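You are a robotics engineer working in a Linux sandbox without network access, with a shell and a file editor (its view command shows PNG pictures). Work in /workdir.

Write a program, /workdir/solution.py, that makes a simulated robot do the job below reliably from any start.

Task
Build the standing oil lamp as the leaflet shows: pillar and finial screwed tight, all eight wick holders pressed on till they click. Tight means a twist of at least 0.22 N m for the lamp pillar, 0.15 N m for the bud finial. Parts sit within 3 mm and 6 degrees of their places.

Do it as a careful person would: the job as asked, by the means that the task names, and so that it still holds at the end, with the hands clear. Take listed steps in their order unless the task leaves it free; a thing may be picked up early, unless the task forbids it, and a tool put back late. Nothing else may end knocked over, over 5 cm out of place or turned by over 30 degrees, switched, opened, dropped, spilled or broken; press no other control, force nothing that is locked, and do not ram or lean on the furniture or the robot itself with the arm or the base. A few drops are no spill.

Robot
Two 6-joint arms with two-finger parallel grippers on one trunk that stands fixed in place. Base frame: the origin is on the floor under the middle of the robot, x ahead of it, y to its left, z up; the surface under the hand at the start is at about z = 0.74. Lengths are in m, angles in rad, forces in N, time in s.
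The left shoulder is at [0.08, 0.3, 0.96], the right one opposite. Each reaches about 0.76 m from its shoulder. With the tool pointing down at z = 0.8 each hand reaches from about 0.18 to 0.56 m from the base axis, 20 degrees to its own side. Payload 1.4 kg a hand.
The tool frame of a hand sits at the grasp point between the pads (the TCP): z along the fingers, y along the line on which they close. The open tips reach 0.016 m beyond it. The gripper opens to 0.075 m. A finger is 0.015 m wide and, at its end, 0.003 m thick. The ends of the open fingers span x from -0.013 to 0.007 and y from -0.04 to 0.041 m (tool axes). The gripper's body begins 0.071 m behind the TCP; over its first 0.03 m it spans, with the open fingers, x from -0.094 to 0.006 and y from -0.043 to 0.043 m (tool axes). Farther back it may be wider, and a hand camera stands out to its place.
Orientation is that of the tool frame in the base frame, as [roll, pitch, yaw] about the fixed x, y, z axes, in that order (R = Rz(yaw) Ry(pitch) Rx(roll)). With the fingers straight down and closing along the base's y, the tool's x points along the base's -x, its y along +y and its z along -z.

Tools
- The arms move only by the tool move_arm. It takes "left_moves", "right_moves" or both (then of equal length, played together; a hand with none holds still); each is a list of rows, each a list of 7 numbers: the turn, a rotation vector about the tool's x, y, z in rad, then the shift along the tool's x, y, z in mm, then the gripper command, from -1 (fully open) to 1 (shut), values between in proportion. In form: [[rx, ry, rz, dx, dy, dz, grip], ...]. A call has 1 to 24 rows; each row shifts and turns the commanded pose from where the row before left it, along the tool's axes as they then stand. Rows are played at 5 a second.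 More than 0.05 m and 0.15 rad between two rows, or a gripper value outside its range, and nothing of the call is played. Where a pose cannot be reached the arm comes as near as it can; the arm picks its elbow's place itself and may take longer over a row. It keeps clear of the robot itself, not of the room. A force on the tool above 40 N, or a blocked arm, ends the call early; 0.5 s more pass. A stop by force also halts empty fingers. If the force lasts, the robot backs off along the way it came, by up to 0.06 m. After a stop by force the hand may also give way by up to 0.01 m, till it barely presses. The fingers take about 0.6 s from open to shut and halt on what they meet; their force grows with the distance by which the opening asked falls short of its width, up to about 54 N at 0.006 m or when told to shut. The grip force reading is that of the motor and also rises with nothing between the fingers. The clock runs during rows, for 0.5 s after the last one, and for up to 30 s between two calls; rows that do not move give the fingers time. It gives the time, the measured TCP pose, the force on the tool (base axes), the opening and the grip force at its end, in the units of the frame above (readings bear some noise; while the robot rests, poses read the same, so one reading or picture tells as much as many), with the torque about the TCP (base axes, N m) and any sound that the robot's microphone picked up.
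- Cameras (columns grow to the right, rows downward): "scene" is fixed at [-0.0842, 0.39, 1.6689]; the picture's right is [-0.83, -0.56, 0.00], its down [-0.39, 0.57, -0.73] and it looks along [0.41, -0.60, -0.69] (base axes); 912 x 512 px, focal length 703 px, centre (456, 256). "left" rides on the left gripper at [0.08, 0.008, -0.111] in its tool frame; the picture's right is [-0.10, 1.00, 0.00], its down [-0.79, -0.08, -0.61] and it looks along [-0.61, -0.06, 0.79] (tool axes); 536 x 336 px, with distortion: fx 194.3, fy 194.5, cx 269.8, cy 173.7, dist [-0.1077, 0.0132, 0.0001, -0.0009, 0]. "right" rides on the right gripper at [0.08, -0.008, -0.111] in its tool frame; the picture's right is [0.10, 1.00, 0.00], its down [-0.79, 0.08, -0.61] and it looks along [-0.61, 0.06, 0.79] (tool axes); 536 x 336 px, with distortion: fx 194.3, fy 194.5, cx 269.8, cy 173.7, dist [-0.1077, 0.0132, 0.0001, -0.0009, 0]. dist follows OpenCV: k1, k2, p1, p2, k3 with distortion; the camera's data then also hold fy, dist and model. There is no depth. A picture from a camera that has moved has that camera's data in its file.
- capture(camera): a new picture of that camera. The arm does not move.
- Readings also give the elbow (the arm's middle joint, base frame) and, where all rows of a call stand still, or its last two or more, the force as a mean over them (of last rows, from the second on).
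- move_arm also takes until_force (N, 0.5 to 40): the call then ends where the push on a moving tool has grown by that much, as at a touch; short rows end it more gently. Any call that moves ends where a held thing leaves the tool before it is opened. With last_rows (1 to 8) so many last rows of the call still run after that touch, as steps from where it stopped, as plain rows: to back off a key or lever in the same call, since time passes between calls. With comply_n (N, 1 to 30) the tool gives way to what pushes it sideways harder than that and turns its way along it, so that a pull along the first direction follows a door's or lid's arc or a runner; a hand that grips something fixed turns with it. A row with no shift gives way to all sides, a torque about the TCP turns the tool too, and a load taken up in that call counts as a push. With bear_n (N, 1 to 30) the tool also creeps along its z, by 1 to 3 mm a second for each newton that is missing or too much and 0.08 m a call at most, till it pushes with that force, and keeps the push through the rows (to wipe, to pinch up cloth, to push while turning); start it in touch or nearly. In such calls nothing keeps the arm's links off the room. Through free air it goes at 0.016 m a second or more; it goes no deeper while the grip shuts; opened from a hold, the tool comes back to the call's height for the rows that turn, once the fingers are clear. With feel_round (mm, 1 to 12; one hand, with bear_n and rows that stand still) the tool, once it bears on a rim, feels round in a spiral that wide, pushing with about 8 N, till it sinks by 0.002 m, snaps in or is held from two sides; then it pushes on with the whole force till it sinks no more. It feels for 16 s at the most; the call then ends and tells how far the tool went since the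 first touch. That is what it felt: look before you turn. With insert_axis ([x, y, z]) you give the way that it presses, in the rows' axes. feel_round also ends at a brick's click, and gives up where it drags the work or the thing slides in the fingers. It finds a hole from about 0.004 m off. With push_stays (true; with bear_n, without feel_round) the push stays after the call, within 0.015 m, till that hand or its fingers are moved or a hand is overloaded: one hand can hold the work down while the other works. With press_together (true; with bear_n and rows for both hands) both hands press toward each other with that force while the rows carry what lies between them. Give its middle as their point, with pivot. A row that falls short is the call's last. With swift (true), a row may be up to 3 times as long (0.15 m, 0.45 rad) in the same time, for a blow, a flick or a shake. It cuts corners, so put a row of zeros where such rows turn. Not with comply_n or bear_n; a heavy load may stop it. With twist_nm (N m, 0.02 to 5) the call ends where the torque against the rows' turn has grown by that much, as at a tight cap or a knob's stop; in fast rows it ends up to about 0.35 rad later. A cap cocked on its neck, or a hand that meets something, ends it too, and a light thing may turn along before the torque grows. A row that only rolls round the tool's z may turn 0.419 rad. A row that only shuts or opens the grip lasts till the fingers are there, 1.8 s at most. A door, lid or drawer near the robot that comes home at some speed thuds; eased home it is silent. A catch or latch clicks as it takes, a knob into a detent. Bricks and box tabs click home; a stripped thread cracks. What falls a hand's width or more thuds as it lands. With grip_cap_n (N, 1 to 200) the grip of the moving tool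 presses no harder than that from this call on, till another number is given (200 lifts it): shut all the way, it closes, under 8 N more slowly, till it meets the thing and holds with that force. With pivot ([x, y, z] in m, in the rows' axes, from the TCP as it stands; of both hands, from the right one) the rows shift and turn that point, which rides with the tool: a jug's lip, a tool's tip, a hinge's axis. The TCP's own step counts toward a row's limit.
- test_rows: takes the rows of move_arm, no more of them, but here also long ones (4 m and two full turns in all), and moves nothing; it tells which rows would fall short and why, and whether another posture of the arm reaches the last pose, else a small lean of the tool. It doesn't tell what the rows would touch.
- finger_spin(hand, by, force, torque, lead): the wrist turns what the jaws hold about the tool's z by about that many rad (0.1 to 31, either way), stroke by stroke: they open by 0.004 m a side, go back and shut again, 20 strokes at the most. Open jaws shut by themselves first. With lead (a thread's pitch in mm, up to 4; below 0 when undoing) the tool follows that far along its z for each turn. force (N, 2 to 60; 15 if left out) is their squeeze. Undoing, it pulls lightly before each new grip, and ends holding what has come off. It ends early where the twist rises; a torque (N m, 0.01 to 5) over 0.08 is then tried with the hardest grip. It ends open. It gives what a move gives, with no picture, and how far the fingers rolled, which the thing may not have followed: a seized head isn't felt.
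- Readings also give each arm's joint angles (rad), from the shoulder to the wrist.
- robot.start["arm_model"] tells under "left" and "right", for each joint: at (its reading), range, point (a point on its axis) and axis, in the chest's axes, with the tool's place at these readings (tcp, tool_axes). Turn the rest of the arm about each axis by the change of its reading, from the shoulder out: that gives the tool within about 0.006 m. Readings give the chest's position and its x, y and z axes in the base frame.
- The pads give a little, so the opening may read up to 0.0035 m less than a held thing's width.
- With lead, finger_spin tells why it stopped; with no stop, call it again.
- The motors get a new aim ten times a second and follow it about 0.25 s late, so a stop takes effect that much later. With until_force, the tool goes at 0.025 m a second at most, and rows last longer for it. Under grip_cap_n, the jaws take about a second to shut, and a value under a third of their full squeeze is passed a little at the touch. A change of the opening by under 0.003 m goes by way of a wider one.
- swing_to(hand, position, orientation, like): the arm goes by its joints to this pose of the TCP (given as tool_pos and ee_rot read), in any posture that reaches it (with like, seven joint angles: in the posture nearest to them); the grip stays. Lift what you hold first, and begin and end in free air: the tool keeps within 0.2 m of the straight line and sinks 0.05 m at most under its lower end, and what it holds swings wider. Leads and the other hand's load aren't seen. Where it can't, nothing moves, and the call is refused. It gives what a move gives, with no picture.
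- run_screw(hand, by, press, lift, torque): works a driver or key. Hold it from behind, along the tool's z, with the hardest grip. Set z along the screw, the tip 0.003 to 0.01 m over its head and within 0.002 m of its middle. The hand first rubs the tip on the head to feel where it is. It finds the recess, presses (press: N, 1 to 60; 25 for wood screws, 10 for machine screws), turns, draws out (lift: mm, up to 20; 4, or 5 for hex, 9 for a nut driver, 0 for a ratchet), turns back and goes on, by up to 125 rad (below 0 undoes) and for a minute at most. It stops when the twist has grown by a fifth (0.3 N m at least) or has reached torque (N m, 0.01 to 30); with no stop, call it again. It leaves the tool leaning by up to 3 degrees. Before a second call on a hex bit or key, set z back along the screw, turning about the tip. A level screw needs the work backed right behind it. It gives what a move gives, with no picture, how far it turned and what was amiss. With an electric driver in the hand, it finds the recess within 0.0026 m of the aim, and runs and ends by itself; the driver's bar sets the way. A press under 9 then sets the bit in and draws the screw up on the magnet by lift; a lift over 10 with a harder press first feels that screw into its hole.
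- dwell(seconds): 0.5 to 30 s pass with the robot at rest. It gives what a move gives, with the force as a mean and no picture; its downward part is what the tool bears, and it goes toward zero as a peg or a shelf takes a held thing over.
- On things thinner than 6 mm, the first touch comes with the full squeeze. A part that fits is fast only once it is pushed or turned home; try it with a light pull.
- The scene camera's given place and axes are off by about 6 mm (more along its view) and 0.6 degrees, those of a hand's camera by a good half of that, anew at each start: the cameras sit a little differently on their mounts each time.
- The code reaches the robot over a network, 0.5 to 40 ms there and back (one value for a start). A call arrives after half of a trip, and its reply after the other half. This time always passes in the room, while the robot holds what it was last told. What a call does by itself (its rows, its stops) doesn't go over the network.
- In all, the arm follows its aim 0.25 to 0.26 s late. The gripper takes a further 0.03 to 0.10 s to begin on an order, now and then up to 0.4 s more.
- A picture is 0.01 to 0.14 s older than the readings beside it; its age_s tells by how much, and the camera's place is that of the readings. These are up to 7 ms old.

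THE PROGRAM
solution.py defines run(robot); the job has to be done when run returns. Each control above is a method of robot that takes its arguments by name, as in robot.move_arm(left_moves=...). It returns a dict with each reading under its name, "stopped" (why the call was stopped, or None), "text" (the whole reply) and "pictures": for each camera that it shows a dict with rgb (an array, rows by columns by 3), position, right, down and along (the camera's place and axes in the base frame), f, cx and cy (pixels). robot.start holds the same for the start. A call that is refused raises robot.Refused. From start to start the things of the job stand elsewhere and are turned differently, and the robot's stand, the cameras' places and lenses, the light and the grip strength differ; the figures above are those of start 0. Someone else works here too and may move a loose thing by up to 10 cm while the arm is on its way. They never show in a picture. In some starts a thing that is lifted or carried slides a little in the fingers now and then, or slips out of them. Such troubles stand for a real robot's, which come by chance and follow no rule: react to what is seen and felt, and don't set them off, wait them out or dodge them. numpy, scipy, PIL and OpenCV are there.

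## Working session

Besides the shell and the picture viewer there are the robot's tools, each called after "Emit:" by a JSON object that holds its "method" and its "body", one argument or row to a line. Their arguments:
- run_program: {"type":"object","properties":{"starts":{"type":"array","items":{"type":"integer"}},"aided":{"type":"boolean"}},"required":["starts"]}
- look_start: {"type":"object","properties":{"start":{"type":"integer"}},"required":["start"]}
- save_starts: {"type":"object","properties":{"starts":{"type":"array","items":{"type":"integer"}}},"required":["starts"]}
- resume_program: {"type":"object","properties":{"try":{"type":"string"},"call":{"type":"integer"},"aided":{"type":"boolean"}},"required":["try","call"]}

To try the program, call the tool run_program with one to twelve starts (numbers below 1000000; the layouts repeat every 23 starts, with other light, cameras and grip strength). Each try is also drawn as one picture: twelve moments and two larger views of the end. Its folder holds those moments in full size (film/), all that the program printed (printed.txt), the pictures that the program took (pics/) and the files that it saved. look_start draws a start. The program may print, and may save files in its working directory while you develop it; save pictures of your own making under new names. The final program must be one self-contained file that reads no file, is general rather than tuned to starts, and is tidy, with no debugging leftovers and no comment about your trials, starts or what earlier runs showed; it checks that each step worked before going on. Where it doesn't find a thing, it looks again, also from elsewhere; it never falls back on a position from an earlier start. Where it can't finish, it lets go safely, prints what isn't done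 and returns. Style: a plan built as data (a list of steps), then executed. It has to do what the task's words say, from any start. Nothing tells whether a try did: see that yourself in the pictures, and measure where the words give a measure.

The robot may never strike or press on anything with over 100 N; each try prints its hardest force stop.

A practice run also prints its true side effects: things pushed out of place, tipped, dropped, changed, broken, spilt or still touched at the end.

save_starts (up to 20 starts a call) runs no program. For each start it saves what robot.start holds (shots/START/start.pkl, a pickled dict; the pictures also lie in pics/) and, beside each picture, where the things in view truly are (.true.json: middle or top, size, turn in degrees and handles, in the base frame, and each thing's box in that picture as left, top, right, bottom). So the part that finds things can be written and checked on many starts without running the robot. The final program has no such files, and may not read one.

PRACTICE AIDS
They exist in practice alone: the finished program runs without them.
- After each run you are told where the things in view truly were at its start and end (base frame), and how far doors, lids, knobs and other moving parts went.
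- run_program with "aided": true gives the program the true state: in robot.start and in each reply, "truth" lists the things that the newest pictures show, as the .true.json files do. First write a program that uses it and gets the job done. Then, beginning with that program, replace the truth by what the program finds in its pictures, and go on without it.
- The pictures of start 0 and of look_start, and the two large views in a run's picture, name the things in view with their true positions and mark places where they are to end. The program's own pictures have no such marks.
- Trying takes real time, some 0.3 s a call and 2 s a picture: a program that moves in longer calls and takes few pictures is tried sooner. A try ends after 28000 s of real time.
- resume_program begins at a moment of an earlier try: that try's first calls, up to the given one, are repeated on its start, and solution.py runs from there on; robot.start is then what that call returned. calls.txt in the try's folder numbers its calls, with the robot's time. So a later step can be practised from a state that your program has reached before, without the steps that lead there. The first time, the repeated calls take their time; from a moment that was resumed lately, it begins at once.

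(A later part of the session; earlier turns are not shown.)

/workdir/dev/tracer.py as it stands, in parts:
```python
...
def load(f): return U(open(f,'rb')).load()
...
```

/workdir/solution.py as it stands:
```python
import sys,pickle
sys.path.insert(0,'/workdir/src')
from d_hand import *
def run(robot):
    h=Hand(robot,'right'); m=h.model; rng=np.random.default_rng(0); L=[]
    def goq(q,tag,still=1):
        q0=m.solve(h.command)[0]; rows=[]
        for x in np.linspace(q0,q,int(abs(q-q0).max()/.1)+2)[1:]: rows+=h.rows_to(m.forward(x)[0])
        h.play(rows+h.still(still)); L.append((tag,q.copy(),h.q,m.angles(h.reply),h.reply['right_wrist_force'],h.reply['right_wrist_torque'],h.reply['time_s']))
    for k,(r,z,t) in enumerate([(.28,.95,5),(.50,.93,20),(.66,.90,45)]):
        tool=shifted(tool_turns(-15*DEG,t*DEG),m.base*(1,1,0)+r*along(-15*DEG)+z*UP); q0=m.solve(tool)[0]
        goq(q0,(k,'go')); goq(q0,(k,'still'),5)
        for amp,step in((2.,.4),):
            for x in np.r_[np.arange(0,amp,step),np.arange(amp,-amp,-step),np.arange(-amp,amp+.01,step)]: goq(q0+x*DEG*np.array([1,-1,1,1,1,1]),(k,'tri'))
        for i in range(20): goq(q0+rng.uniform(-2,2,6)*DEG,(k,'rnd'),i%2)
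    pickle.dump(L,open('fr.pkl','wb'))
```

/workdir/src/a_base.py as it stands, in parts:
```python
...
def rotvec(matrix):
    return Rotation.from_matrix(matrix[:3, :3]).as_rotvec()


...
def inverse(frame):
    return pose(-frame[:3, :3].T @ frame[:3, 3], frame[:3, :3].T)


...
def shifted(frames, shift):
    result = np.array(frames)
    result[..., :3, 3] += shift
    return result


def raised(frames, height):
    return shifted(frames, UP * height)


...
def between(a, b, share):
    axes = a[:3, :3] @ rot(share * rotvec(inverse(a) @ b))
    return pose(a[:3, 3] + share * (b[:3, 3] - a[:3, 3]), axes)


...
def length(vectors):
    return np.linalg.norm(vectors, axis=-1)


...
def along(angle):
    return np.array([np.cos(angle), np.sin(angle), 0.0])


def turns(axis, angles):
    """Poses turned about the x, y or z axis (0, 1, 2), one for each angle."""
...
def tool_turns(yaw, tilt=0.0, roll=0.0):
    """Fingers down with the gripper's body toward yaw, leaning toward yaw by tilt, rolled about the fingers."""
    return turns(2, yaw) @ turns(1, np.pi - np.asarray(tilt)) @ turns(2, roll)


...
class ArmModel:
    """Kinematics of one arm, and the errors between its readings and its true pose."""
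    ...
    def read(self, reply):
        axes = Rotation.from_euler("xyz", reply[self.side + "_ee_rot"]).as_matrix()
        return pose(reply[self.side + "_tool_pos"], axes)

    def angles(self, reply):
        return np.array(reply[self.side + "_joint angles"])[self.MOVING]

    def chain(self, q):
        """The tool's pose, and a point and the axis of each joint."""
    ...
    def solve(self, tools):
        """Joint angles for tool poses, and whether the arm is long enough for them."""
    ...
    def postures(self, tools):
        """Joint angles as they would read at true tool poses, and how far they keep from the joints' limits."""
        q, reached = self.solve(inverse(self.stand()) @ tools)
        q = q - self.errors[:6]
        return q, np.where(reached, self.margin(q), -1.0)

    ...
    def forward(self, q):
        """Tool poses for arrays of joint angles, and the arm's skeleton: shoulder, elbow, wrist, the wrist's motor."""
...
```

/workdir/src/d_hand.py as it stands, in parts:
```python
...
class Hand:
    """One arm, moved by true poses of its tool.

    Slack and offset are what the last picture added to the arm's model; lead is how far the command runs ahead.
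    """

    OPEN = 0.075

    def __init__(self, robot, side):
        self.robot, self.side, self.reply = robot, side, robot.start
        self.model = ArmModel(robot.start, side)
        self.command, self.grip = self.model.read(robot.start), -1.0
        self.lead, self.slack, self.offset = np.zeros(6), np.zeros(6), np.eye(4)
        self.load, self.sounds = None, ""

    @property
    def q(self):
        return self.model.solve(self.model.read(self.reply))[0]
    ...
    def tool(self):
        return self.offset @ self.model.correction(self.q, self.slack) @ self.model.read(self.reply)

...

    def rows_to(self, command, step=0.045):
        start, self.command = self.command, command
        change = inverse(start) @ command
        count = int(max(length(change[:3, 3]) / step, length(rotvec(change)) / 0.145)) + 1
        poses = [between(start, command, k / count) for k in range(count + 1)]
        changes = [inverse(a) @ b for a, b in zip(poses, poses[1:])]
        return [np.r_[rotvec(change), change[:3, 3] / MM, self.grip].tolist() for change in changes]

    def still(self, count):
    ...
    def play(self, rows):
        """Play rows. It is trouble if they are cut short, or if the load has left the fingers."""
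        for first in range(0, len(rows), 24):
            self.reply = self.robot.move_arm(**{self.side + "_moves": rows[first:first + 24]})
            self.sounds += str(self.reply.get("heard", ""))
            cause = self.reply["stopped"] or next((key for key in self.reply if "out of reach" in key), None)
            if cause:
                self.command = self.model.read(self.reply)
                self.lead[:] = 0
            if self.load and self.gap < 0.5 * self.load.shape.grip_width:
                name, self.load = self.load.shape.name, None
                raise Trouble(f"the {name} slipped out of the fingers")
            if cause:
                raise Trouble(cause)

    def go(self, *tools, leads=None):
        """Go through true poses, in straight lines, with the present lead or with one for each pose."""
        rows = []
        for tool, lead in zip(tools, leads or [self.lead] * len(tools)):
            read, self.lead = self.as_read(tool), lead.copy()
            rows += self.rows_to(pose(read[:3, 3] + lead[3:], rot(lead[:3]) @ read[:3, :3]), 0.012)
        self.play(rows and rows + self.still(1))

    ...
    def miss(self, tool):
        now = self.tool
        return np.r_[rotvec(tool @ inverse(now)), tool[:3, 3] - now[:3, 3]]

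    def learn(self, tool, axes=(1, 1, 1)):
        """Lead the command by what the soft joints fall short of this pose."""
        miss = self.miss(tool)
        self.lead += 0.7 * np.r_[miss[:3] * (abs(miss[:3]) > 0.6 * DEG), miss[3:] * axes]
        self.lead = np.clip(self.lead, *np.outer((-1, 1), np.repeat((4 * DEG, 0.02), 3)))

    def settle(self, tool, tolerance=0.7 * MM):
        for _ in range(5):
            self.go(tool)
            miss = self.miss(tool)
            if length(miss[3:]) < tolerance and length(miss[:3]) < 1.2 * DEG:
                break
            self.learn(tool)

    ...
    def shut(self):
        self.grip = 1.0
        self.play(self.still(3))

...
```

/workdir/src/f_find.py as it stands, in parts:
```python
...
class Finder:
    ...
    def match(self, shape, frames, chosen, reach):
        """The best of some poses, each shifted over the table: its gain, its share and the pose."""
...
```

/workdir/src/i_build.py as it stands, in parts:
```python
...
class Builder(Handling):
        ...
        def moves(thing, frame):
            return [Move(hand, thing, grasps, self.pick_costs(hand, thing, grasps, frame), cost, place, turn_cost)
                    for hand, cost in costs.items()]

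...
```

```bash
cd /workdir; grep -l "feel_round\|bear_n\|until_force" runs/*/solution.py dev/*.py; grep -n "feel_round\|bear_n\|until_force" runs/0{09,10,11,12}*/solution.py dev/xp.py | cut -c1-220 | head -20; grep -n "lower\|settle\|TROUBLE\|=====" runs/018_start13/log.txt | sed -n '/===== 7/,$p' | cut -c1-150 | head -40
```

```text
375: 592 1243 ===== 7 press holder 1 on the five-beaked dish
387: 604 1258    settle(T[266.2 129.6 811.8]/t45 0.002) -> None miss [-0.1 -0.  -0.3 -0.1 -1.1 -0.8]
391: 609 1261   settle(T[264.  139.  783.7]/t45 0.0015) -> None miss [-0.1  0.2 -0.3  0.5  0.4  0.1]
392: 616 1265   lower(T[264.  139.  759.7]/t45 0.01) -> 0.0002562 miss [-0.2  0.3 -0.3 -0.1  0.3 -0.3] F[0.6, 0.7, 1.3] 
397: 625 1284  settle(T[576.1  38.2 941. ]/t46 0.002) -> None miss [ 0.8 -1.2 -0.1  2.8  3.   8.8]
405: 632 1293 settle(T[578.9  41.5 922.3]/t46) -> None miss [-0.3  0.5 -0.2 -1.1 -0.6 -3. ]
406: 636 1298 lower(T[578.9  41.5 908.3]/t46 0.007 0.004 0.003 0.002) -> 0.01031 miss [ -0.2   0.6  -0.1  -1.1  -0.5 -10.3] F[-4.7, -2.2, 0.2] 
407: 639 1302 lower(T[578.9  41.5 908.3]/t46 0.1 0.004 0.003 0.002) -> 0.009188 miss [-0.2  0.8 -0.2 -1.5 -3.  -9.2] F[-5.0, -3.1, -1.0] 
414: 646 1310 settle(T[579.7  43.  922.3]/t46) -> None miss [ 0.1 -0.1 -0.2  0.3  0.3  1.4]
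415: 652 1318 lower(T[579.7  43.  908.3]/t46 0.007 0.004 0.003 0.002) -> 0.004459 miss [-0.3  0.5 -0.3 -1.5 -1.5 -4.5] F[-5.2, -2.8, 0.1] 
416: 659 1329 lower(T[579.7  43.  906.3]/t46 0.01 0.012 0.008 0.002) -> 0.0009585 miss [-1.1  1.2 -0.3 -3.7 -4.4 -1. ] F[1.7, 1.0, 6.1] 
423: 666 1338 settle(T[580.1  42.9 922.4]/t46) -> None miss [ 0.9 -1.1 -0.1  3.1  1.2  6.8]
424: 668 1340 lower(T[580.1  42.9 908.4]/t46 0.007 0.004 0.003 0.002) -> 0.00644 miss [-0.2  0.7 -0.1 -0.6 -1.2 -6.4] F[-5.8, -3.1, -0.9] 
425: 676 1352 lower(T[580.1  42.9 906.4]/t46 0.01 0.012 0.008 0.002) -> 0.001648 miss [-1.1  1.  -0.5 -2.8 -3.9 -1.6] F[-1.1, -1.2, 5.1] 
426: 682 1359 settle(T[576.5  38.1 922.4]/t46) -> None miss [-0.2 -0.3  0.   0.1 -0.  -0.1]
427: 691 1367 lower(T[576.5  38.1 908.4]/t46 0.007 0.004 0.003 0.002) -> 0.0002039 miss [-0.3 -0.1 -0.  -1.1 -0.7 -0.2] F[-5.3, -2.6, -1.2] 
428: 698 1375 lower(T[576.5  38.1 906.4]/t46 0.01 0.012 0.008 0.002) -> -0.002467 miss [-1.4  1.3 -0.2 -4.9 -4.6  2.5] F[2.7, 1.3, 6.6] 
435: 705 1387 settle(T[580.8  49.5 922.4]/t46) -> None miss [-0.8  0.9 -0.4 -3.3 -2.1 -8.5]
436: 713 1399 lower(T[580.8  49.5 908.4]/t46 0.007 0.004 0.003 0.002) -> 0.005078 miss [-0.4  0.7 -0.2 -1.6 -1.1 -5.1] F[-3.5, -2.3, 0.2] 
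437: 719 1410 lower(T[580.8  49.5 906.4]/t46 0.01 0.012 0.008 0.002) -> 0.004016 miss [-0.8  1.1 -0.3 -2.5 -2.  -4. ] F[0.2, -0.5, 4.4] 
438: 725 1417 settle(T[584.8  46.5 922.4]/t46) -> None miss [-0.1 -0.5  0.1  0.8 -0.1  1.8]
439: 731 1426 lower(T[584.8  46.5 908.4]/t46 0.007 0.004 0.003 0.002) -> 0.003977 miss [-0.7  0.6 -0.1 -1.6 -3.1 -4. ] F[-5.3, -3.1, -0.5] 
440: 737 1433 lower(T[584.8  46.5 906.4]/t46 0.01 0.012 0.008 0.002) -> 0.003501 miss [-1.2  1.  -0.3 -3.3 -4.4 -3.5] F[1.8, 1.1, 7.2] 
447: 744 1443 settle(T[588.8  58.2 922.4]/t46) -> None miss [-0.3  0.7 -0.3 -1.4 -1.3 -6.1]
448: 754 1456 lower(T[588.8  58.2 908.4]/t46 0.007 0.004 0.003 0.002) -> -0.000181 miss [-0.5 -0.  -0.5 -0.3 -2.4  0.2] F[1.1, 0.5, 5.9] 
450: 759 1464 lower(T[588.8  58.2 906.4]/t46 0.01 0.012 0.008 0.002) -> -0.002054 miss [-0.9  0.2 -0.7 -1.4 -4.5  2.1] F[1.1, 1.3, 7.5] snap
459: 764 1471 ===== 8 press holder 2 on the five-beaked dish
470: 772 1486    settle(T[265.9  52.3 811.7]/t45 0.002) -> None miss [ 0.1 -0.1 -0.6  0.9 -0.2  0.9]
474: 777 1490   settle(T[263.9  61.4 783.6]/t45 0.0015) -> None miss [-0.1  0.4 -0.1  0.1  0.5 -0.3]
475: 785 1496   lower(T[263.9  61.4 759.6]/t45 0.01) -> -0.001019 miss [-0.1  0.4 -0.2 -0.1  0.3  1. ] F[1.3, 0.2, 1.6] 
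480: 790 1508  settle(T[545.1  17.8 939.7]/t46 0.002) -> None miss [ 0.4  0.8  0.1 -0.9 -1.4 -0.7]
488: 797 1522 settle(T[545.1  22.  920.9]/t46) -> None miss [ 0.5 -0.4 -0.1  1.2 -0.   2.5]
489: 802 1531 lower(T[545.1  22.  906.9]/t46 0.007 0.004 0.003 0.002) -> 0.005023 miss [-0.   0.  -0.2 -0.8 -1.2 -5. ] F[3.7, 1.3, 2.8] 
490: 808 1541 lower(T[545.1  22.  906.9]/t46 0.1 0.004 0.003 0.002) -> 0.009048 miss [-0.6  0.4 -0.4 -2.8 -4.4 -9. ] F[-3.4, -2.2, -0.9] 
497: 815 1557 settle(T[544.1  21.1 920.9]/t46) -> None miss [-0.5  0.4 -0.1 -0.5 -1.4 -3.1]
498: 823 1577 lower(T[544.1  21.1 906.9]/t46 0.007 0.004 0.003 0.002) -> 0.002883 miss [-0.9  1.  -0.3 -2.4 -2.1 -2.9] F[-5.2, -2.1, -0.5] 
499: 829 1592 lower(T[544.1  21.1 906.9]/t46 0.1 0.004 0.003 0.002) -> 0.003161 miss [-0.9  1.5 -0.5 -4.5 -3.  -3.2] F[4.0, 1.1, 4.3] 
506: 836 1612 settle(T[544.9  23.2 920.9]/t46) -> None miss [ 0.1 -0.  -0.  -0.1 -0.5 -0.2]
507: 844 1630 lower(T[544.9  23.2 906.9]/t46 0.007 0.004 0.003 0.002) -> 0.001663 miss [-0.6  0.5 -0.3 -1.5 -2.9 -1.7] F[-2.4, -0.9, 0.1] 
508: 851 1643 lower(T[544.9  23.2 904.9]/t46 0.01 0.012 0.008 0.002) -> -0.001167 miss [-0.8  0.7 -0.5 -2.2 -4.1  1.2] F[-2.1, -2.3, 4.5] 
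```

```bash
cd /workdir; cp -r src src_018; python - <<'E'
import re
p='src/d_hand.py'; s=open(p).read()
s=s.replace('''    OPEN = 0.075

    def __init__''','''    OPEN = 0.075
    LAG = np.array([0.09, 0.2, 0.08, 0.46, 0.46, 0.48]) * DEG

    def __init__''')
s=s.replace('''        self.load, self.sounds = None, ""
''','''        self.aim, self.drag = self.command, np.zeros(6)
        self.load, self.sounds = None, ""
''')
s=s.replace('''    def rows_to(self, command, step=0.045):
        start, self.command = self.command, command
        change = inverse(start) @ command
        count = int(max(length(change[:3, 3]) / step, length(rotvec(change)) / 0.145)) + 1
        poses = [between(start, command, k / count) for k in range(count + 1)]
        changes = [inverse(a) @ b for a, b in zip(poses, poses[1:])]
        return [np.r_[rotvec(change), change[:3, 3] / MM, self.grip].tolist() for change in changes]
''','''    def rows_to(self, aim, step=0.04):
        """Rows for a straight line to a pose as read. Each joint is sent ahead by what its friction holds it back."""
        start, rows = self.aim, []
        change = inverse(start) @ aim
        count = int(max(length(change[:3, 3]) / step, length(rotvec(change)) / 0.12)) + 1
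        for k in range(1, count + 1):
            before, self.aim = self.aim, between(start, aim, k / count)
            q = self.model.solve(np.array([before, self.aim]))[0]
            self.drag = np.clip(self.drag + 10 * (q[1] - q[0]), -self.LAG, self.LAG)
            plain, ahead = self.model.forward(np.array([q[1], q[1] + self.drag]))[0]
            command = ahead @ inverse(plain) @ self.aim
            change, self.command = inverse(self.command) @ command, command
            rows.append(np.r_[rotvec(change), change[:3, 3] / MM, self.grip].tolist())
        return rows
''')
s=s.replace('''                self.command = self.model.read(self.reply)
                self.lead[:] = 0''','''                self.aim = self.command = self.model.read(self.reply)
                self.lead[:] = self.drag[:] = 0''')
open(p,'w').write(s)
E
cat > solution.py <<'E'
import sys,pickle
sys.path.insert(0,'/workdir/dev')
import tracer
from tracer import *
def run(robot):
    b=load('/workdir/runs/016_start0/ck1.pkl')[2]
    h=Hand(robot,'right'); m=h.model; m.errors=b.hands[0].model.errors; L=[]
    def rec(tag,T): L.append((tag,m.solve(h.aim)[0],m.solve(h.command)[0],h.q,m.angles(h.reply),h.reply['right_wrist_force'],h.reply['right_wrist_torque'],h.miss(T)))
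    def at(bear,r,z,t,dy=0): return shifted(tool_turns((bear+dy)*DEG,t*DEG),m.base*(1,1,0)+r*along(bear*DEG)+z*UP)
    def far(T):
        for q in np.linspace(h.q,m.postures(T)[0],8)[1:]: rows.extend(h.rows_to(m.forward(q)[0]))
    for k,T in enumerate([at(40,.61,.93,45),at(40,.54,.93,30)]):
        rows=[]; far(T); h.play(rows); print(m.postures(T)[0]/DEG)
        for i in range(4): h.go(T); rec((k,'set'),T); h.learn(T)
        for rep in range(3):
            S=shifted(T,along(40*DEG)*(0,.003,-.003)[rep])
            for dz in (0,-2,-4,-6,-8,-10):
                h.go(raised(S,dz*MM)); rec((k,'dn'),raised(S,dz*MM))
    h.shut()
    for k,(bear,r,t,dy) in enumerate([(35,.56,45,0),(35,.56,35,-40),(-30,.26,10,0)]):
        T=at(bear,r,.74+.016*np.cos(t*DEG)+.003,t,dy)
        h.go(raised(h.tool,.93-h.tool[2,3])); rows=[]; far(raised(T,.17)); h.play(rows); h.settle(raised(T,.03)); h.settle(raised(T,.01))
        for dz in range(4,-30,-3):
            h.go(raised(T,dz*MM)); rec((k,'press'),raised(T,dz*MM))
            if length(np.array(h.reply['right_wrist_force']))>22: break
        h.go(raised(T,.03))
    pickle.dump(L,open('fr.pkl','wb'))
E
```

```text
(no output)
```

Emit:
{"method": "run_program", "body": {
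  "starts": [0],
  "aided": true
}}

```text
start 0: the program ran to its end; ended at 110 s after 91 calls; force stops 0; side effects: none; picture: runs/020_start0/film.png
truly, at the start (base frame, m): oil lamp foot middle [0.44, -0.35, 0.797], turned -81.0 degrees; drip plate middle [0.45, -0.505, 0.752], turned -90.0 degrees; pot-shaped knop middle [0.313, -0.215, 0.755], turned 178.0 degrees; ribbed ring middle [0.422, -0.014, 0.749], turned -72.0 degrees; five-beaked oil dish middle [0.428, -0.17, 0.752], turned -90.0 degrees; lamp baluster middle [0.548, -0.113, 0.756], turned -40.0 degrees; three-beaked oil dish middle [0.45, -0.67, 0.751], turned 86.0 degrees; lamp pillar middle [0.331, -0.573, 0.804], turned -10.0 degrees; bud finial middle [0.31, -0.681, 0.764], turned 163.0 degrees; wick holder middle [0.219, -0.263, 0.755], turned -85.0 degrees; wick holder middle [0.218, -0.563, 0.755], turned 172.0 degrees; wick holder middle [0.228, -0.158, 0.755], turned 114.0 degrees; wick holder middle [0.278, -0.638, 0.755], turned 111.0 degrees; wick holder middle [0.523, -0.165, 0.755], turned -111.0 degrees; wick holder middle [0.264, -0.117, 0.755], turned -75.0 degrees; wick holder middle [0.311, -0.167, 0.755], turned -170.0 degrees
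truly, at the end (base frame, m): oil lamp foot middle [0.44, -0.35, 0.797], turned -81.0 degrees; drip plate middle [0.45, -0.505, 0.752], turned -90.0 degrees; pot-shaped knop middle [0.313, -0.215, 0.755], turned 178.0 degrees; ribbed ring middle [0.422, -0.014, 0.749], turned -72.0 degrees; five-beaked oil dish middle [0.428, -0.17, 0.752], turned -90.0 degrees; lamp baluster middle [0.548, -0.113, 0.756], turned -40.0 degrees; three-beaked oil dish middle [0.45, -0.67, 0.751], turned 86.0 degrees; lamp pillar middle [0.331, -0.573, 0.804], turned -10.0 degrees; bud finial middle [0.31, -0.681, 0.764], turned 163.0 degrees; wick holder middle [0.219, -0.263, 0.755], turned -85.0 degrees; wick holder middle [0.218, -0.563, 0.755], turned 172.0 degrees; wick holder middle [0.228, -0.158, 0.755], turned 114.0 degrees; wick holder middle [0.278, -0.638, 0.755], turned 111.0 degrees; wick holder middle [0.523, -0.165, 0.755], turned -111.0 degrees; wick holder middle [0.264, -0.117, 0.755], turned -75.0 degrees; wick holder middle [0.311, -0.167, 0.755], turned -170.0 degrees
[37.9 50.4 53.8 34.6 89.8  3.9]
[37.9 46.3 54.5 53.  89.8  3.8]
```

```bash
cd /workdir; cat > dev/fr3.py <<'E'
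import pickle,sys; sys.path.insert(0,'src')
from d_hand import *
np.set_printoptions(precision=1,suppress=True,linewidth=200)
L=pickle.load(open(sys.argv[1],'rb')); m=ArmModel(pickle.load(open(f'shots/0/start.pkl','rb')),'right')
for tag,qaim,qc,q,qa,F,T,miss in L:
    R=turns(2,qa[0])[:3,:3]
    if tag[1]!='press': print(tag[0],tag[1],miss[3:]@R*1e3,np.array(F)@R,end='\n' )
    else:
        tool,P,A=m.chain(qa); tau=np.cross(A,tool[:3,3]+.016*tool[:3,2]-P)@np.array(F)
        print(tag[0],'miss',miss[3:]@R*1e3,'F',np.array(F)@R,'dq',np.round((qa-qaim)/DEG*10).astype(int),'tau',tau)
E
python dev/fr3.py runs/020_start0/fr.pkl
```

```text
0 set [-0.2 -0.1  2.5] [ 1.5  0.2 -2. ]
0 set [-1.   0.1 -0.1] [-0.4  0.1 -2.2]
0 set [-0.9  0.4 -0.4] [ 1.2  0.2 -0.9]
0 set [ 0.7 -0.2  0.6] [ 6.2 -0.3  0.3]
0 dn [2.3 1.1 3.4] [2.5 1.1 0.1]
0 dn [2.2 0.2 3.8] [ 4.9 -0.5  2. ]
0 dn [2.3 0.8 4.2] [5.1 1.4 0.6]
0 dn [1.3 0.  1.8] [-0.3  0.5  0. ]
0 dn [ 0.8 -0.  -0.2] [ 1.9 -0.5  1.2]
0 dn [1.2 0.5 0.2] [2.2 0.3 1.2]
0 dn [-0.1  1.2 -3.1] [-5.6 -0.1 -0.1]
0 dn [ 0.9  0.5 -1.4] [-6.5 -0.2 -0.4]
0 dn [ 1.9  0.9 -0.1] [2.9 0.6 1.6]
0 dn [ 0.9  0.3 -1.5] [0.9 0.8 1.6]
0 dn [ 0.9  0.5 -0.8] [0.9 0.4 1.5]
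0 dn [1.5 0.4 0.6] [ 0.4 -0.5  1.3]
0 dn [0.3 0.9 0.9] [ 4.9 -0.2  0.6]
0 dn [1.5 0.4 2.1] [ 3.8 -0.9  1.3]
0 dn [2.1 0.8 3. ] [6.1 0.1 0.6]
0 dn [1.  1.1 0.5] [-4.  -0.3 -0.2]
0 dn [ 0.9  0.3 -1.1] [-0.2  0.2  1.6]
0 dn [ 1.8 -0.1  1. ] [ 1.8 -0.1  1.2]
1 set [-2.7 -1.2 -1.1] [-1.1 -0.6 -1.7]
1 set [ 1.1  1.2 -0.6] [5.7 0.5 1.5]
1 set [ 2.1 -1.2  1.4] [-2.7 -0.  -1.6]
1 set [-0.   1.2 -1.8] [-5.2  1.3 -1.2]
1 dn [ 1.3 -1.4  0.2] [ 3.1 -0.1  0.9]
1 dn [ 0.3 -1.4 -1.5] [ 2.6 -0.8  1.3]
1 dn [ 0.9 -0.8 -1.1] [4.2 0.8 0.5]
1 dn [ 0.8 -1.  -0.6] [2.5 0.2 0.2]
1 dn [ 1.  -1.  -0.4] [ 4.  -1.4  1.1]
1 dn [ 1.1 -1.1 -0.9] [ 3.5 -0.3  0.5]
1 dn [ 0.8 -0.1 -0.2] [-6.   0.1 -1.5]
1 dn [ 0.9 -0.4 -2.3] [-4.7  0.1 -1. ]
1 dn [ 0.7 -0.6 -3.1] [ 1.2 -0.4  0.7]
1 dn [ 0.6 -1.  -3.2] [1.  0.2 1.1]
1 dn [ 0.8 -1.4 -3.1] [ 2.9 -1.4  0.2]
1 dn [ 0.6 -1.3 -2.8] [1.8 0.  0.4]
1 dn [-0.2 -0.1  2. ] [ 4.3 -0.3  0.7]
1 dn [-0.2 -0.1 -0.3] [-2.4  0.8 -0.7]
1 dn [-0.2 -0.1 -2. ] [0.4 0.7 0.7]
1 dn [ 0.6 -0.6 -1.9] [ 2.4 -0.3  0.9]
1 dn [ 0.  -0.5 -2.3] [-1.1 -0.4  0.2]
1 dn [ 0.  -0.4 -2. ] [ 1.8 -0.9  1.1]
0 miss [-0.   0.2  0.1] F [-1.2  0.   2.3] dq [ 1  1 -1  1  2  3] tau [ 0.  -1.  -0.3 -0.1 -0.   0. ]
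0 miss [ 0.7 -0.6  1.2] F [-2.7 -0.7  1.8] dq [ 1  2 -1  4  2  3] tau [-0.4 -0.4  0.4  0.4  0.1 -0. ]
0 miss [ 0.1 -0.3 -0.7] F [-9.1 -0.6  8.1] dq [ 0 -1 -3  8  2  3] tau [-0.3 -2.4  0.8  0.9  0.1 -0. ]
0 miss [ 0.4  0.1 -2.9] F [-13.3  -0.6  13.1] dq [ 0 -4 -4 13  2  3] tau [-0.3 -4.2  0.7  1.1  0.1 -0. ]
0 miss [ 0.7  0.2 -4.7] F [-18.4  -0.3  20. ] dq [ 0 -6 -5 17  3  3] tau [-0.1 -6.8  0.4  1.3 -0.  -0. ]
1 miss [-0.2 -1.4 -1.5] F [-5.6 -0.   0.6] dq [ 1 -1  1  3  0 -1] tau [-0.3  0.9  1.7  1.3  0.1 -0.2]
1 miss [-1.7 -2.1 -1.3] F [-1.5 -0.2  1.9] dq [ 2  0  0  0  0 -1] tau [-0.2 -0.7 -0.1  0.2  0.1 -0.1]
1 miss [-1.  -1.9 -2.1] F [-0.6 -0.3  1.3] dq [ 2 -2  3 -2  0 -1] tau [-0.2 -0.6 -0.2  0.   0.1 -0. ]
1 miss [-0.7 -1.8 -2.9] F [-1.4  0.5  3.1] dq [ 2 -4  2  1  0 -1] tau [ 0.2 -1.4 -0.5  0.1  0.1 -0. ]
1 miss [-0.5 -1.3 -5.4] F [-2.8  0.5  6.3] dq [ 2 -6  2  5  2 -1] tau [ 0.1 -2.8 -1.   0.2  0.2 -0.1]
1 miss [-0.2  0.3 -7.6] F [-3.8  0.8 10.7] dq [ 1 -8  2  7  6 -2] tau [ 0.3 -4.9 -2.   0.1  0.4 -0.1]
1 miss [-0.2  0.5 -9.9] F [-10.4   1.6  15.8] dq [  3 -10   0  12  12  -2] tau [ 0.4 -6.2 -1.3  1.4  0.6 -0.3]
1 miss [  0.2   0.6 -12.2] F [-11.3   2.7  19.5] dq [  3 -12  -1  16  12  -4] tau [ 1.  -8.  -2.1  1.3  0.6 -0.3]
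2 miss [ 0.9  0.2 -3.8] F [-0.7  0.2 24. ] dq [-2 -5 -5 12 -1 -4] tau [ 0.  -5.5 -3.1  0.5 -0.1  0. ]
```

```bash
cd /workdir; python - <<'E'
import pickle,numpy as np
np.set_printoptions(precision=2,suppress=True,linewidth=200)
L=pickle.load(open('runs/020_start0/fr.pkl','rb')); D=180/np.pi
p=None
for tag,qaim,qc,q,qa,F,T,miss in L[:44]:
    if p is None or tag[0]!=p[0]: p=(tag[0],qaim)
    e=(qc-qa)*D
    print(tag[0],tag[1][:2],'aim',(qaim-p[1])[1:4]*D,'cmd',(qc-p[1])[1:4]*D,'act',(qa-p[1])[1:4]*D,'err',e[1:4],'pitch err %.2f'%e[1:4].sum(),'j0,4: %.2f %.2f'%(e[0],e[4]))
E
```

```text
0 se aim [0. 0. 0.] cmd [-0.2  -0.08 -0.46] act [ 0.35 -0.33  0.21] err [-0.55  0.25 -0.67] pitch err -0.97 j0,4: 0.01 0.47
0 se aim [-0.04 -0.31  0.36] cmd [-0.24 -0.39  0.82] act [ 0.35 -0.73  0.49] err [-0.59  0.34  0.32] pitch err 0.07 j0,4: 0.06 0.43
0 se aim [-0.27  0.11  0.16] cmd [-0.47  0.19 -0.3 ] act [ 0.24 -0.73  0.49] err [-0.71  0.92 -0.79] pitch err -0.58 j0,4: 0.13 0.47
0 se aim [-0.48  0.54 -0.06] cmd [-0.68  0.62 -0.52] act [ 0.06 -0.21  0.38] err [-0.74  0.83 -0.9 ] pitch err -0.81 j0,4: 0.04 0.40
0 dn aim [-0.32  0.17  0.15] cmd [-0.12  0.09  0.61] act [0.06 0.25 0.38] err [-0.19 -0.16  0.24] pitch err -0.11 j0,4: 0.01 0.37
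0 dn aim [-0.32  0.62 -0.3 ] cmd [-0.12  0.7  -0.76] act [-0.05  0.99 -0.31] err [-0.07 -0.29 -0.45] pitch err -0.81 j0,4: -0.03 0.27
0 dn aim [-0.31  1.06 -0.75] cmd [-0.11  1.14 -1.21] act [-0.05  1.56 -0.94] err [-0.06 -0.43 -0.27] pitch err -0.75 j0,4: -0.01 0.28
0 dn aim [-0.3   1.49 -1.19] cmd [-0.1   1.57 -1.65] act [ 0.06  1.56 -1.11] err [-0.16  0.01 -0.54] pitch err -0.70 j0,4: -0.11 0.29
0 dn aim [-0.28  1.91 -1.63] cmd [-0.08  1.99 -2.09] act [ 0.06  1.56 -1.4 ] err [-0.14  0.43 -0.69] pitch err -0.41 j0,4: 0.02 0.30
0 dn aim [-0.26  2.33 -2.07] cmd [-0.06  2.41 -2.53] act [ 0.06  2.08 -1.8 ] err [-0.12  0.33 -0.73] pitch err -0.52 j0,4: 0.04 0.31
0 dn aim [ 0.69 -1.66  0.96] cmd [ 0.89 -1.74  1.42] act [ 0.75 -1.93  1.01] err [0.14 0.19 0.42] pitch err 0.75 j0,4: -0.02 0.27
0 dn aim [ 0.68 -1.19  0.5 ] cmd [ 0.82 -1.11  0.04] act [ 1.04 -1.82  1.06] err [-0.22  0.71 -1.02] pitch err -0.54 j0,4: -0.00 0.28
0 dn aim [ 0.68 -0.73  0.05] cmd [ 0.8  -0.65 -0.41] act [ 0.98 -1.13  0.66] err [-0.18  0.47 -1.07] pitch err -0.78 j0,4: 0.01 0.30
0 dn aim [ 0.68 -0.29 -0.4 ] cmd [ 0.85 -0.21 -0.86] act [ 0.98 -0.9   0.26] err [-0.13  0.69 -1.12] pitch err -0.56 j0,4: 0.03 0.31
0 dn aim [ 0.69  0.15 -0.85] cmd [ 0.89  0.23 -1.31] act [ 0.98 -0.33 -0.42] err [-0.09  0.56 -0.88] pitch err -0.41 j0,4: 0.04 0.32
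0 dn aim [ 0.71  0.58 -1.29] cmd [ 0.91  0.66 -1.75] act [ 0.98  0.48 -1.  ] err [-0.07  0.18 -0.75] pitch err -0.64 j0,4: 0.06 0.33
0 dn aim [-1.3   1.92 -0.62] cmd [-1.5   2.   -0.16] act [-1.14  2.25 -1.11] err [-0.36 -0.25  0.95] pitch err 0.34 j0,4: -0.05 0.24
0 dn aim [-1.29  2.35 -1.06] cmd [-1.37  2.43 -1.52] act [-1.14  2.77 -1.34] err [-0.23 -0.33 -0.18] pitch err -0.75 j0,4: -0.03 0.25
0 dn aim [-1.27  2.78 -1.51] cmd [-1.19  2.86 -1.97] act [-1.25  3.46 -1.91] err [ 0.06 -0.6  -0.05] pitch err -0.58 j0,4: -0.01 0.26
0 dn aim [-1.25  3.2  -1.94] cmd [-1.05  3.28 -2.4 ] act [-1.03  3.17 -1.91] err [-0.02  0.11 -0.49] pitch err -0.40 j0,4: 0.00 0.27
0 dn aim [-1.22  3.61 -2.38] cmd [-1.02  3.69 -2.84] act [-1.03  3.28 -2.03] err [ 0.    0.4  -0.81] pitch err -0.40 j0,4: 0.02 0.29
0 dn aim [-1.19  4.01 -2.81] cmd [-0.99  4.09 -3.27] act [-1.14  4.26 -2.83] err [ 0.15 -0.17 -0.44] pitch err -0.46 j0,4: -0.08 0.30
1 se aim [0. 0. 0.] cmd [-0.2  -0.08 -0.46] act [ 0.54 -0.57 -0.42] err [-0.74  0.49 -0.04] pitch err -0.30 j0,4: -0.04 -0.34
1 se aim [-0.64  1.29 -0.65] cmd [-0.84  1.37 -1.11] act [-0.14  0.63 -0.42] err [-0.69  0.74 -0.7 ] pitch err -0.65 j0,4: -0.00 -0.30
1 se aim [-0.39  0.95 -0.56] cmd [-0.19  0.87 -0.13] act [-0.14  0.86 -0.42] err [-0.05  0.01  0.29] pitch err 0.26 j0,4: -0.02 0.07
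1 se aim [ 0.12 -0.17  0.04] cmd [ 0.32 -0.25  0.5 ] act [ 0.31 -0.57  0.27] err [0.01 0.33 0.23] pitch err 0.57 j0,4: -0.01 -0.30
1 dn aim [ 0.09  0.17 -0.26] cmd [-0.05  0.25 -0.72] act [ 0.14  0.17 -0.01] err [-0.2   0.08 -0.71] pitch err -0.82 j0,4: -0.02 0.07
1 dn aim [ 0.06  0.69 -0.74] cmd [-0.14  0.77 -1.2 ] act [ 0.14  0.17 -0.36] err [-0.29  0.59 -0.84] pitch err -0.54 j0,4: -0.02 0.08
1 dn aim [ 0.03  1.19 -1.22] cmd [-0.17  1.27 -1.68] act [ 0.14  0.75 -0.76] err [-0.31  0.52 -0.92] pitch err -0.71 j0,4: 0.10 0.09
1 dn aim [ 0.01  1.68 -1.69] cmd [-0.19  1.76 -2.15] act [ 0.14  1.26 -1.22] err [-0.34  0.5  -0.93] pitch err -0.77 j0,4: -0.01 0.10
1 dn aim [-0.01  2.16 -2.16] cmd [-0.21  2.24 -2.62] act [ 0.03  1.95 -1.85] err [-0.24  0.3  -0.77] pitch err -0.71 j0,4: -0.01 0.11
1 dn aim [-0.02  2.64 -2.62] cmd [-0.22  2.72 -3.08] act [ 0.03  2.35 -2.13] err [-0.25  0.37 -0.94] pitch err -0.82 j0,4: -0.01 0.12
1 dn aim [ 1.08 -1.57  0.49] cmd [ 1.28 -1.65  0.95] act [ 0.94 -1.26  0.27] err [ 0.34 -0.39  0.67] pitch err 0.62 j0,4: 0.05 0.09
1 dn aim [ 1.04 -1.04 -0.  ] cmd [ 0.84 -0.96 -0.46] act [ 0.94 -1.26  0.27] err [-0.11  0.3  -0.73] pitch err -0.54 j0,4: 0.06 0.10
1 dn aim [ 1.   -0.52 -0.49] cmd [ 0.8  -0.44 -0.95] act [ 0.83 -0.86 -0.13] err [-0.03  0.42 -0.82] pitch err -0.43 j0,4: -0.03 0.11
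1 dn aim [ 0.97 -0.01 -0.96] cmd [ 0.77  0.07 -1.42] act [ 0.83 -0.34 -0.53] err [-0.06  0.41 -0.89] pitch err -0.54 j0,4: -0.02 0.06
1 dn aim [ 0.95  0.49 -1.44] cmd [ 0.75  0.57 -1.9 ] act [ 0.83  0.17 -1.05] err [-0.08  0.4  -0.85] pitch err -0.54 j0,4: -0.01 0.06
1 dn aim [ 0.93  0.98 -1.91] cmd [ 0.73  1.06 -2.37] act [ 0.83  0.63 -1.56] err [-0.1   0.43 -0.81] pitch err -0.48 j0,4: -0.01 0.07
1 dn aim [-0.87  1.85 -0.97] cmd [-1.07  1.93 -0.51] act [-0.54  1.66 -1.05] err [-0.52  0.27  0.53] pitch err 0.27 j0,4: -0.03 0.06
1 dn aim [-0.89  2.35 -1.45] cmd [-1.09  2.43 -1.91] act [-0.54  1.66 -0.93] err [-0.55  0.76 -0.98] pitch err -0.76 j0,4: 0.04 0.07
1 dn aim [-0.91  2.83 -1.92] cmd [-1.11  2.91 -2.38] act [-0.54  1.78 -1.05] err [-0.57  1.14 -1.33] pitch err -0.76 j0,4: 0.06 0.08
1 dn aim [-0.93  3.31 -2.38] cmd [-1.13  3.39 -2.84] act [-0.54  2.23 -1.45] err [-0.58  1.16 -1.39] pitch err -0.82 j0,4: 0.02 0.09
1 dn aim [-0.94  3.78 -2.84] cmd [-1.14  3.86 -3.3 ] act [-0.54  2.58 -1.85] err [-0.59  1.28 -1.45] pitch err -0.76 j0,4: 0.04 0.09
1 dn aim [-0.94  4.24 -3.3 ] cmd [-1.14  4.32 -3.76] act [-0.54  3.15 -2.42] err [-0.59  1.17 -1.34] pitch err -0.76 j0,4: 0.05 0.10
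```

```bash
cd /workdir; python - <<'E'
import glob,re,numpy as np
np.set_printoptions(precision=1,suppress=True,linewidth=200)
A=[];S=[];W={}
for d in glob.glob('runs/018_*')+['runs/016_start0','runs/017_start0']:
    M={}
    for l in open(d+'/moves.txt'):
        m=re.match(r'(\d+) . \d+ \[(.*?)\] F \[(.*?)\]',l); M[int(m[1])]=(np.array(m[2].split(),float),np.array(m[3].split(','),float),'snap' in l)
    part=''
    for l in open(d+'/log.txt'):
        if '=====' in l: part=l.split('=====')[1][3:22]
        m=re.match(r'\s*(\d+)\s+\d+\s+lower\(T\[.*?\]/t\d+ 0.01\) ',l)
        if m: n=int(m[1]); A.append([M[k][1][2] for k in range(n-3,n+1) if k in M][-3:])
        m=re.match(r'\s*(\d+)\s+\d+\s+lower\(T\[.*?\]/t\d+ 0.0(13|07) ',l)
        if m:
            n=int(m[1]); W.setdefault(re.sub(r'\d','',part).strip(),[]).append(M.get(prev+1,M[prev])[1][2])
        m=re.match(r'\s*(\d+)\s+\d+\s+settle',l)
        if m: prev=int(m[1])
    for n,(p,F,s) in M.items():
        if s: S.append([M[k][1][2] for k in(n-2,n-1,n) if k in M]+[M[n-1][0][2]-p[2]])
A=np.array(A); print(A.mean(0),A.std(0),np.percentile(A,[1,5,50,95,99,100]))
for k,v in W.items(): print(k,np.round(np.mean(v),1),np.round(np.std(v),1),len(v))
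print(np.array(S).T)
E
```

```text
[1.7 2.  2. ] [1.6 2.2 2.6] [-0.7  0.4  1.3  7.2 10.2 14.4]
slide the drip plat -2.6 0.5 8
slide the knop on -1.1 0.6 11
slide the ribbed ri -0.4 0.3 7
start the pillar 0.9 4.7 7
slide the five-beak -3.1 0.8 5
press holder  on t 0.2 0.8 91
press holder  on 0.8 0.7 10
slide the baluster 0.0 0.0 2
slide the three-be -1.4 0.3 2
start the finial 0.3 0.0 1
[[ 2.6  7.5  5.8  7.8  7.2  6.2  6.1  4.9  6.7  2.9  5.4  4.9  5.9  6.4  4.5  2.6  6.3  7.1  6.1  7.7  5.5  4.1  6.7  6.1]
 [ 5.2  6.8  7.4  6.9  8.8  8.6  7.9  6.8  8.1  3.9  4.1  6.5 10.   6.6  7.4  7.1  6.3  7.3  6.5  6.3  7.5  8.8  6.2  9.2]
 [ 5.7 10.6  6.8  6.   6.9  6.9  6.4  6.7  7.   6.8  5.3  6.3  8.5  7.1  7.7  7.5  8.   6.1  8.8  7.   6.5 10.2  7.9  7.2]
 [ 1.5  1.4  1.9  1.7  1.2  1.6  1.8  1.9  1.7  2.3  2.   1.3  2.3  1.4  1.3  3.   1.3  2.1  1.8  1.5  2.   2.5  1.8  1.1]]
```

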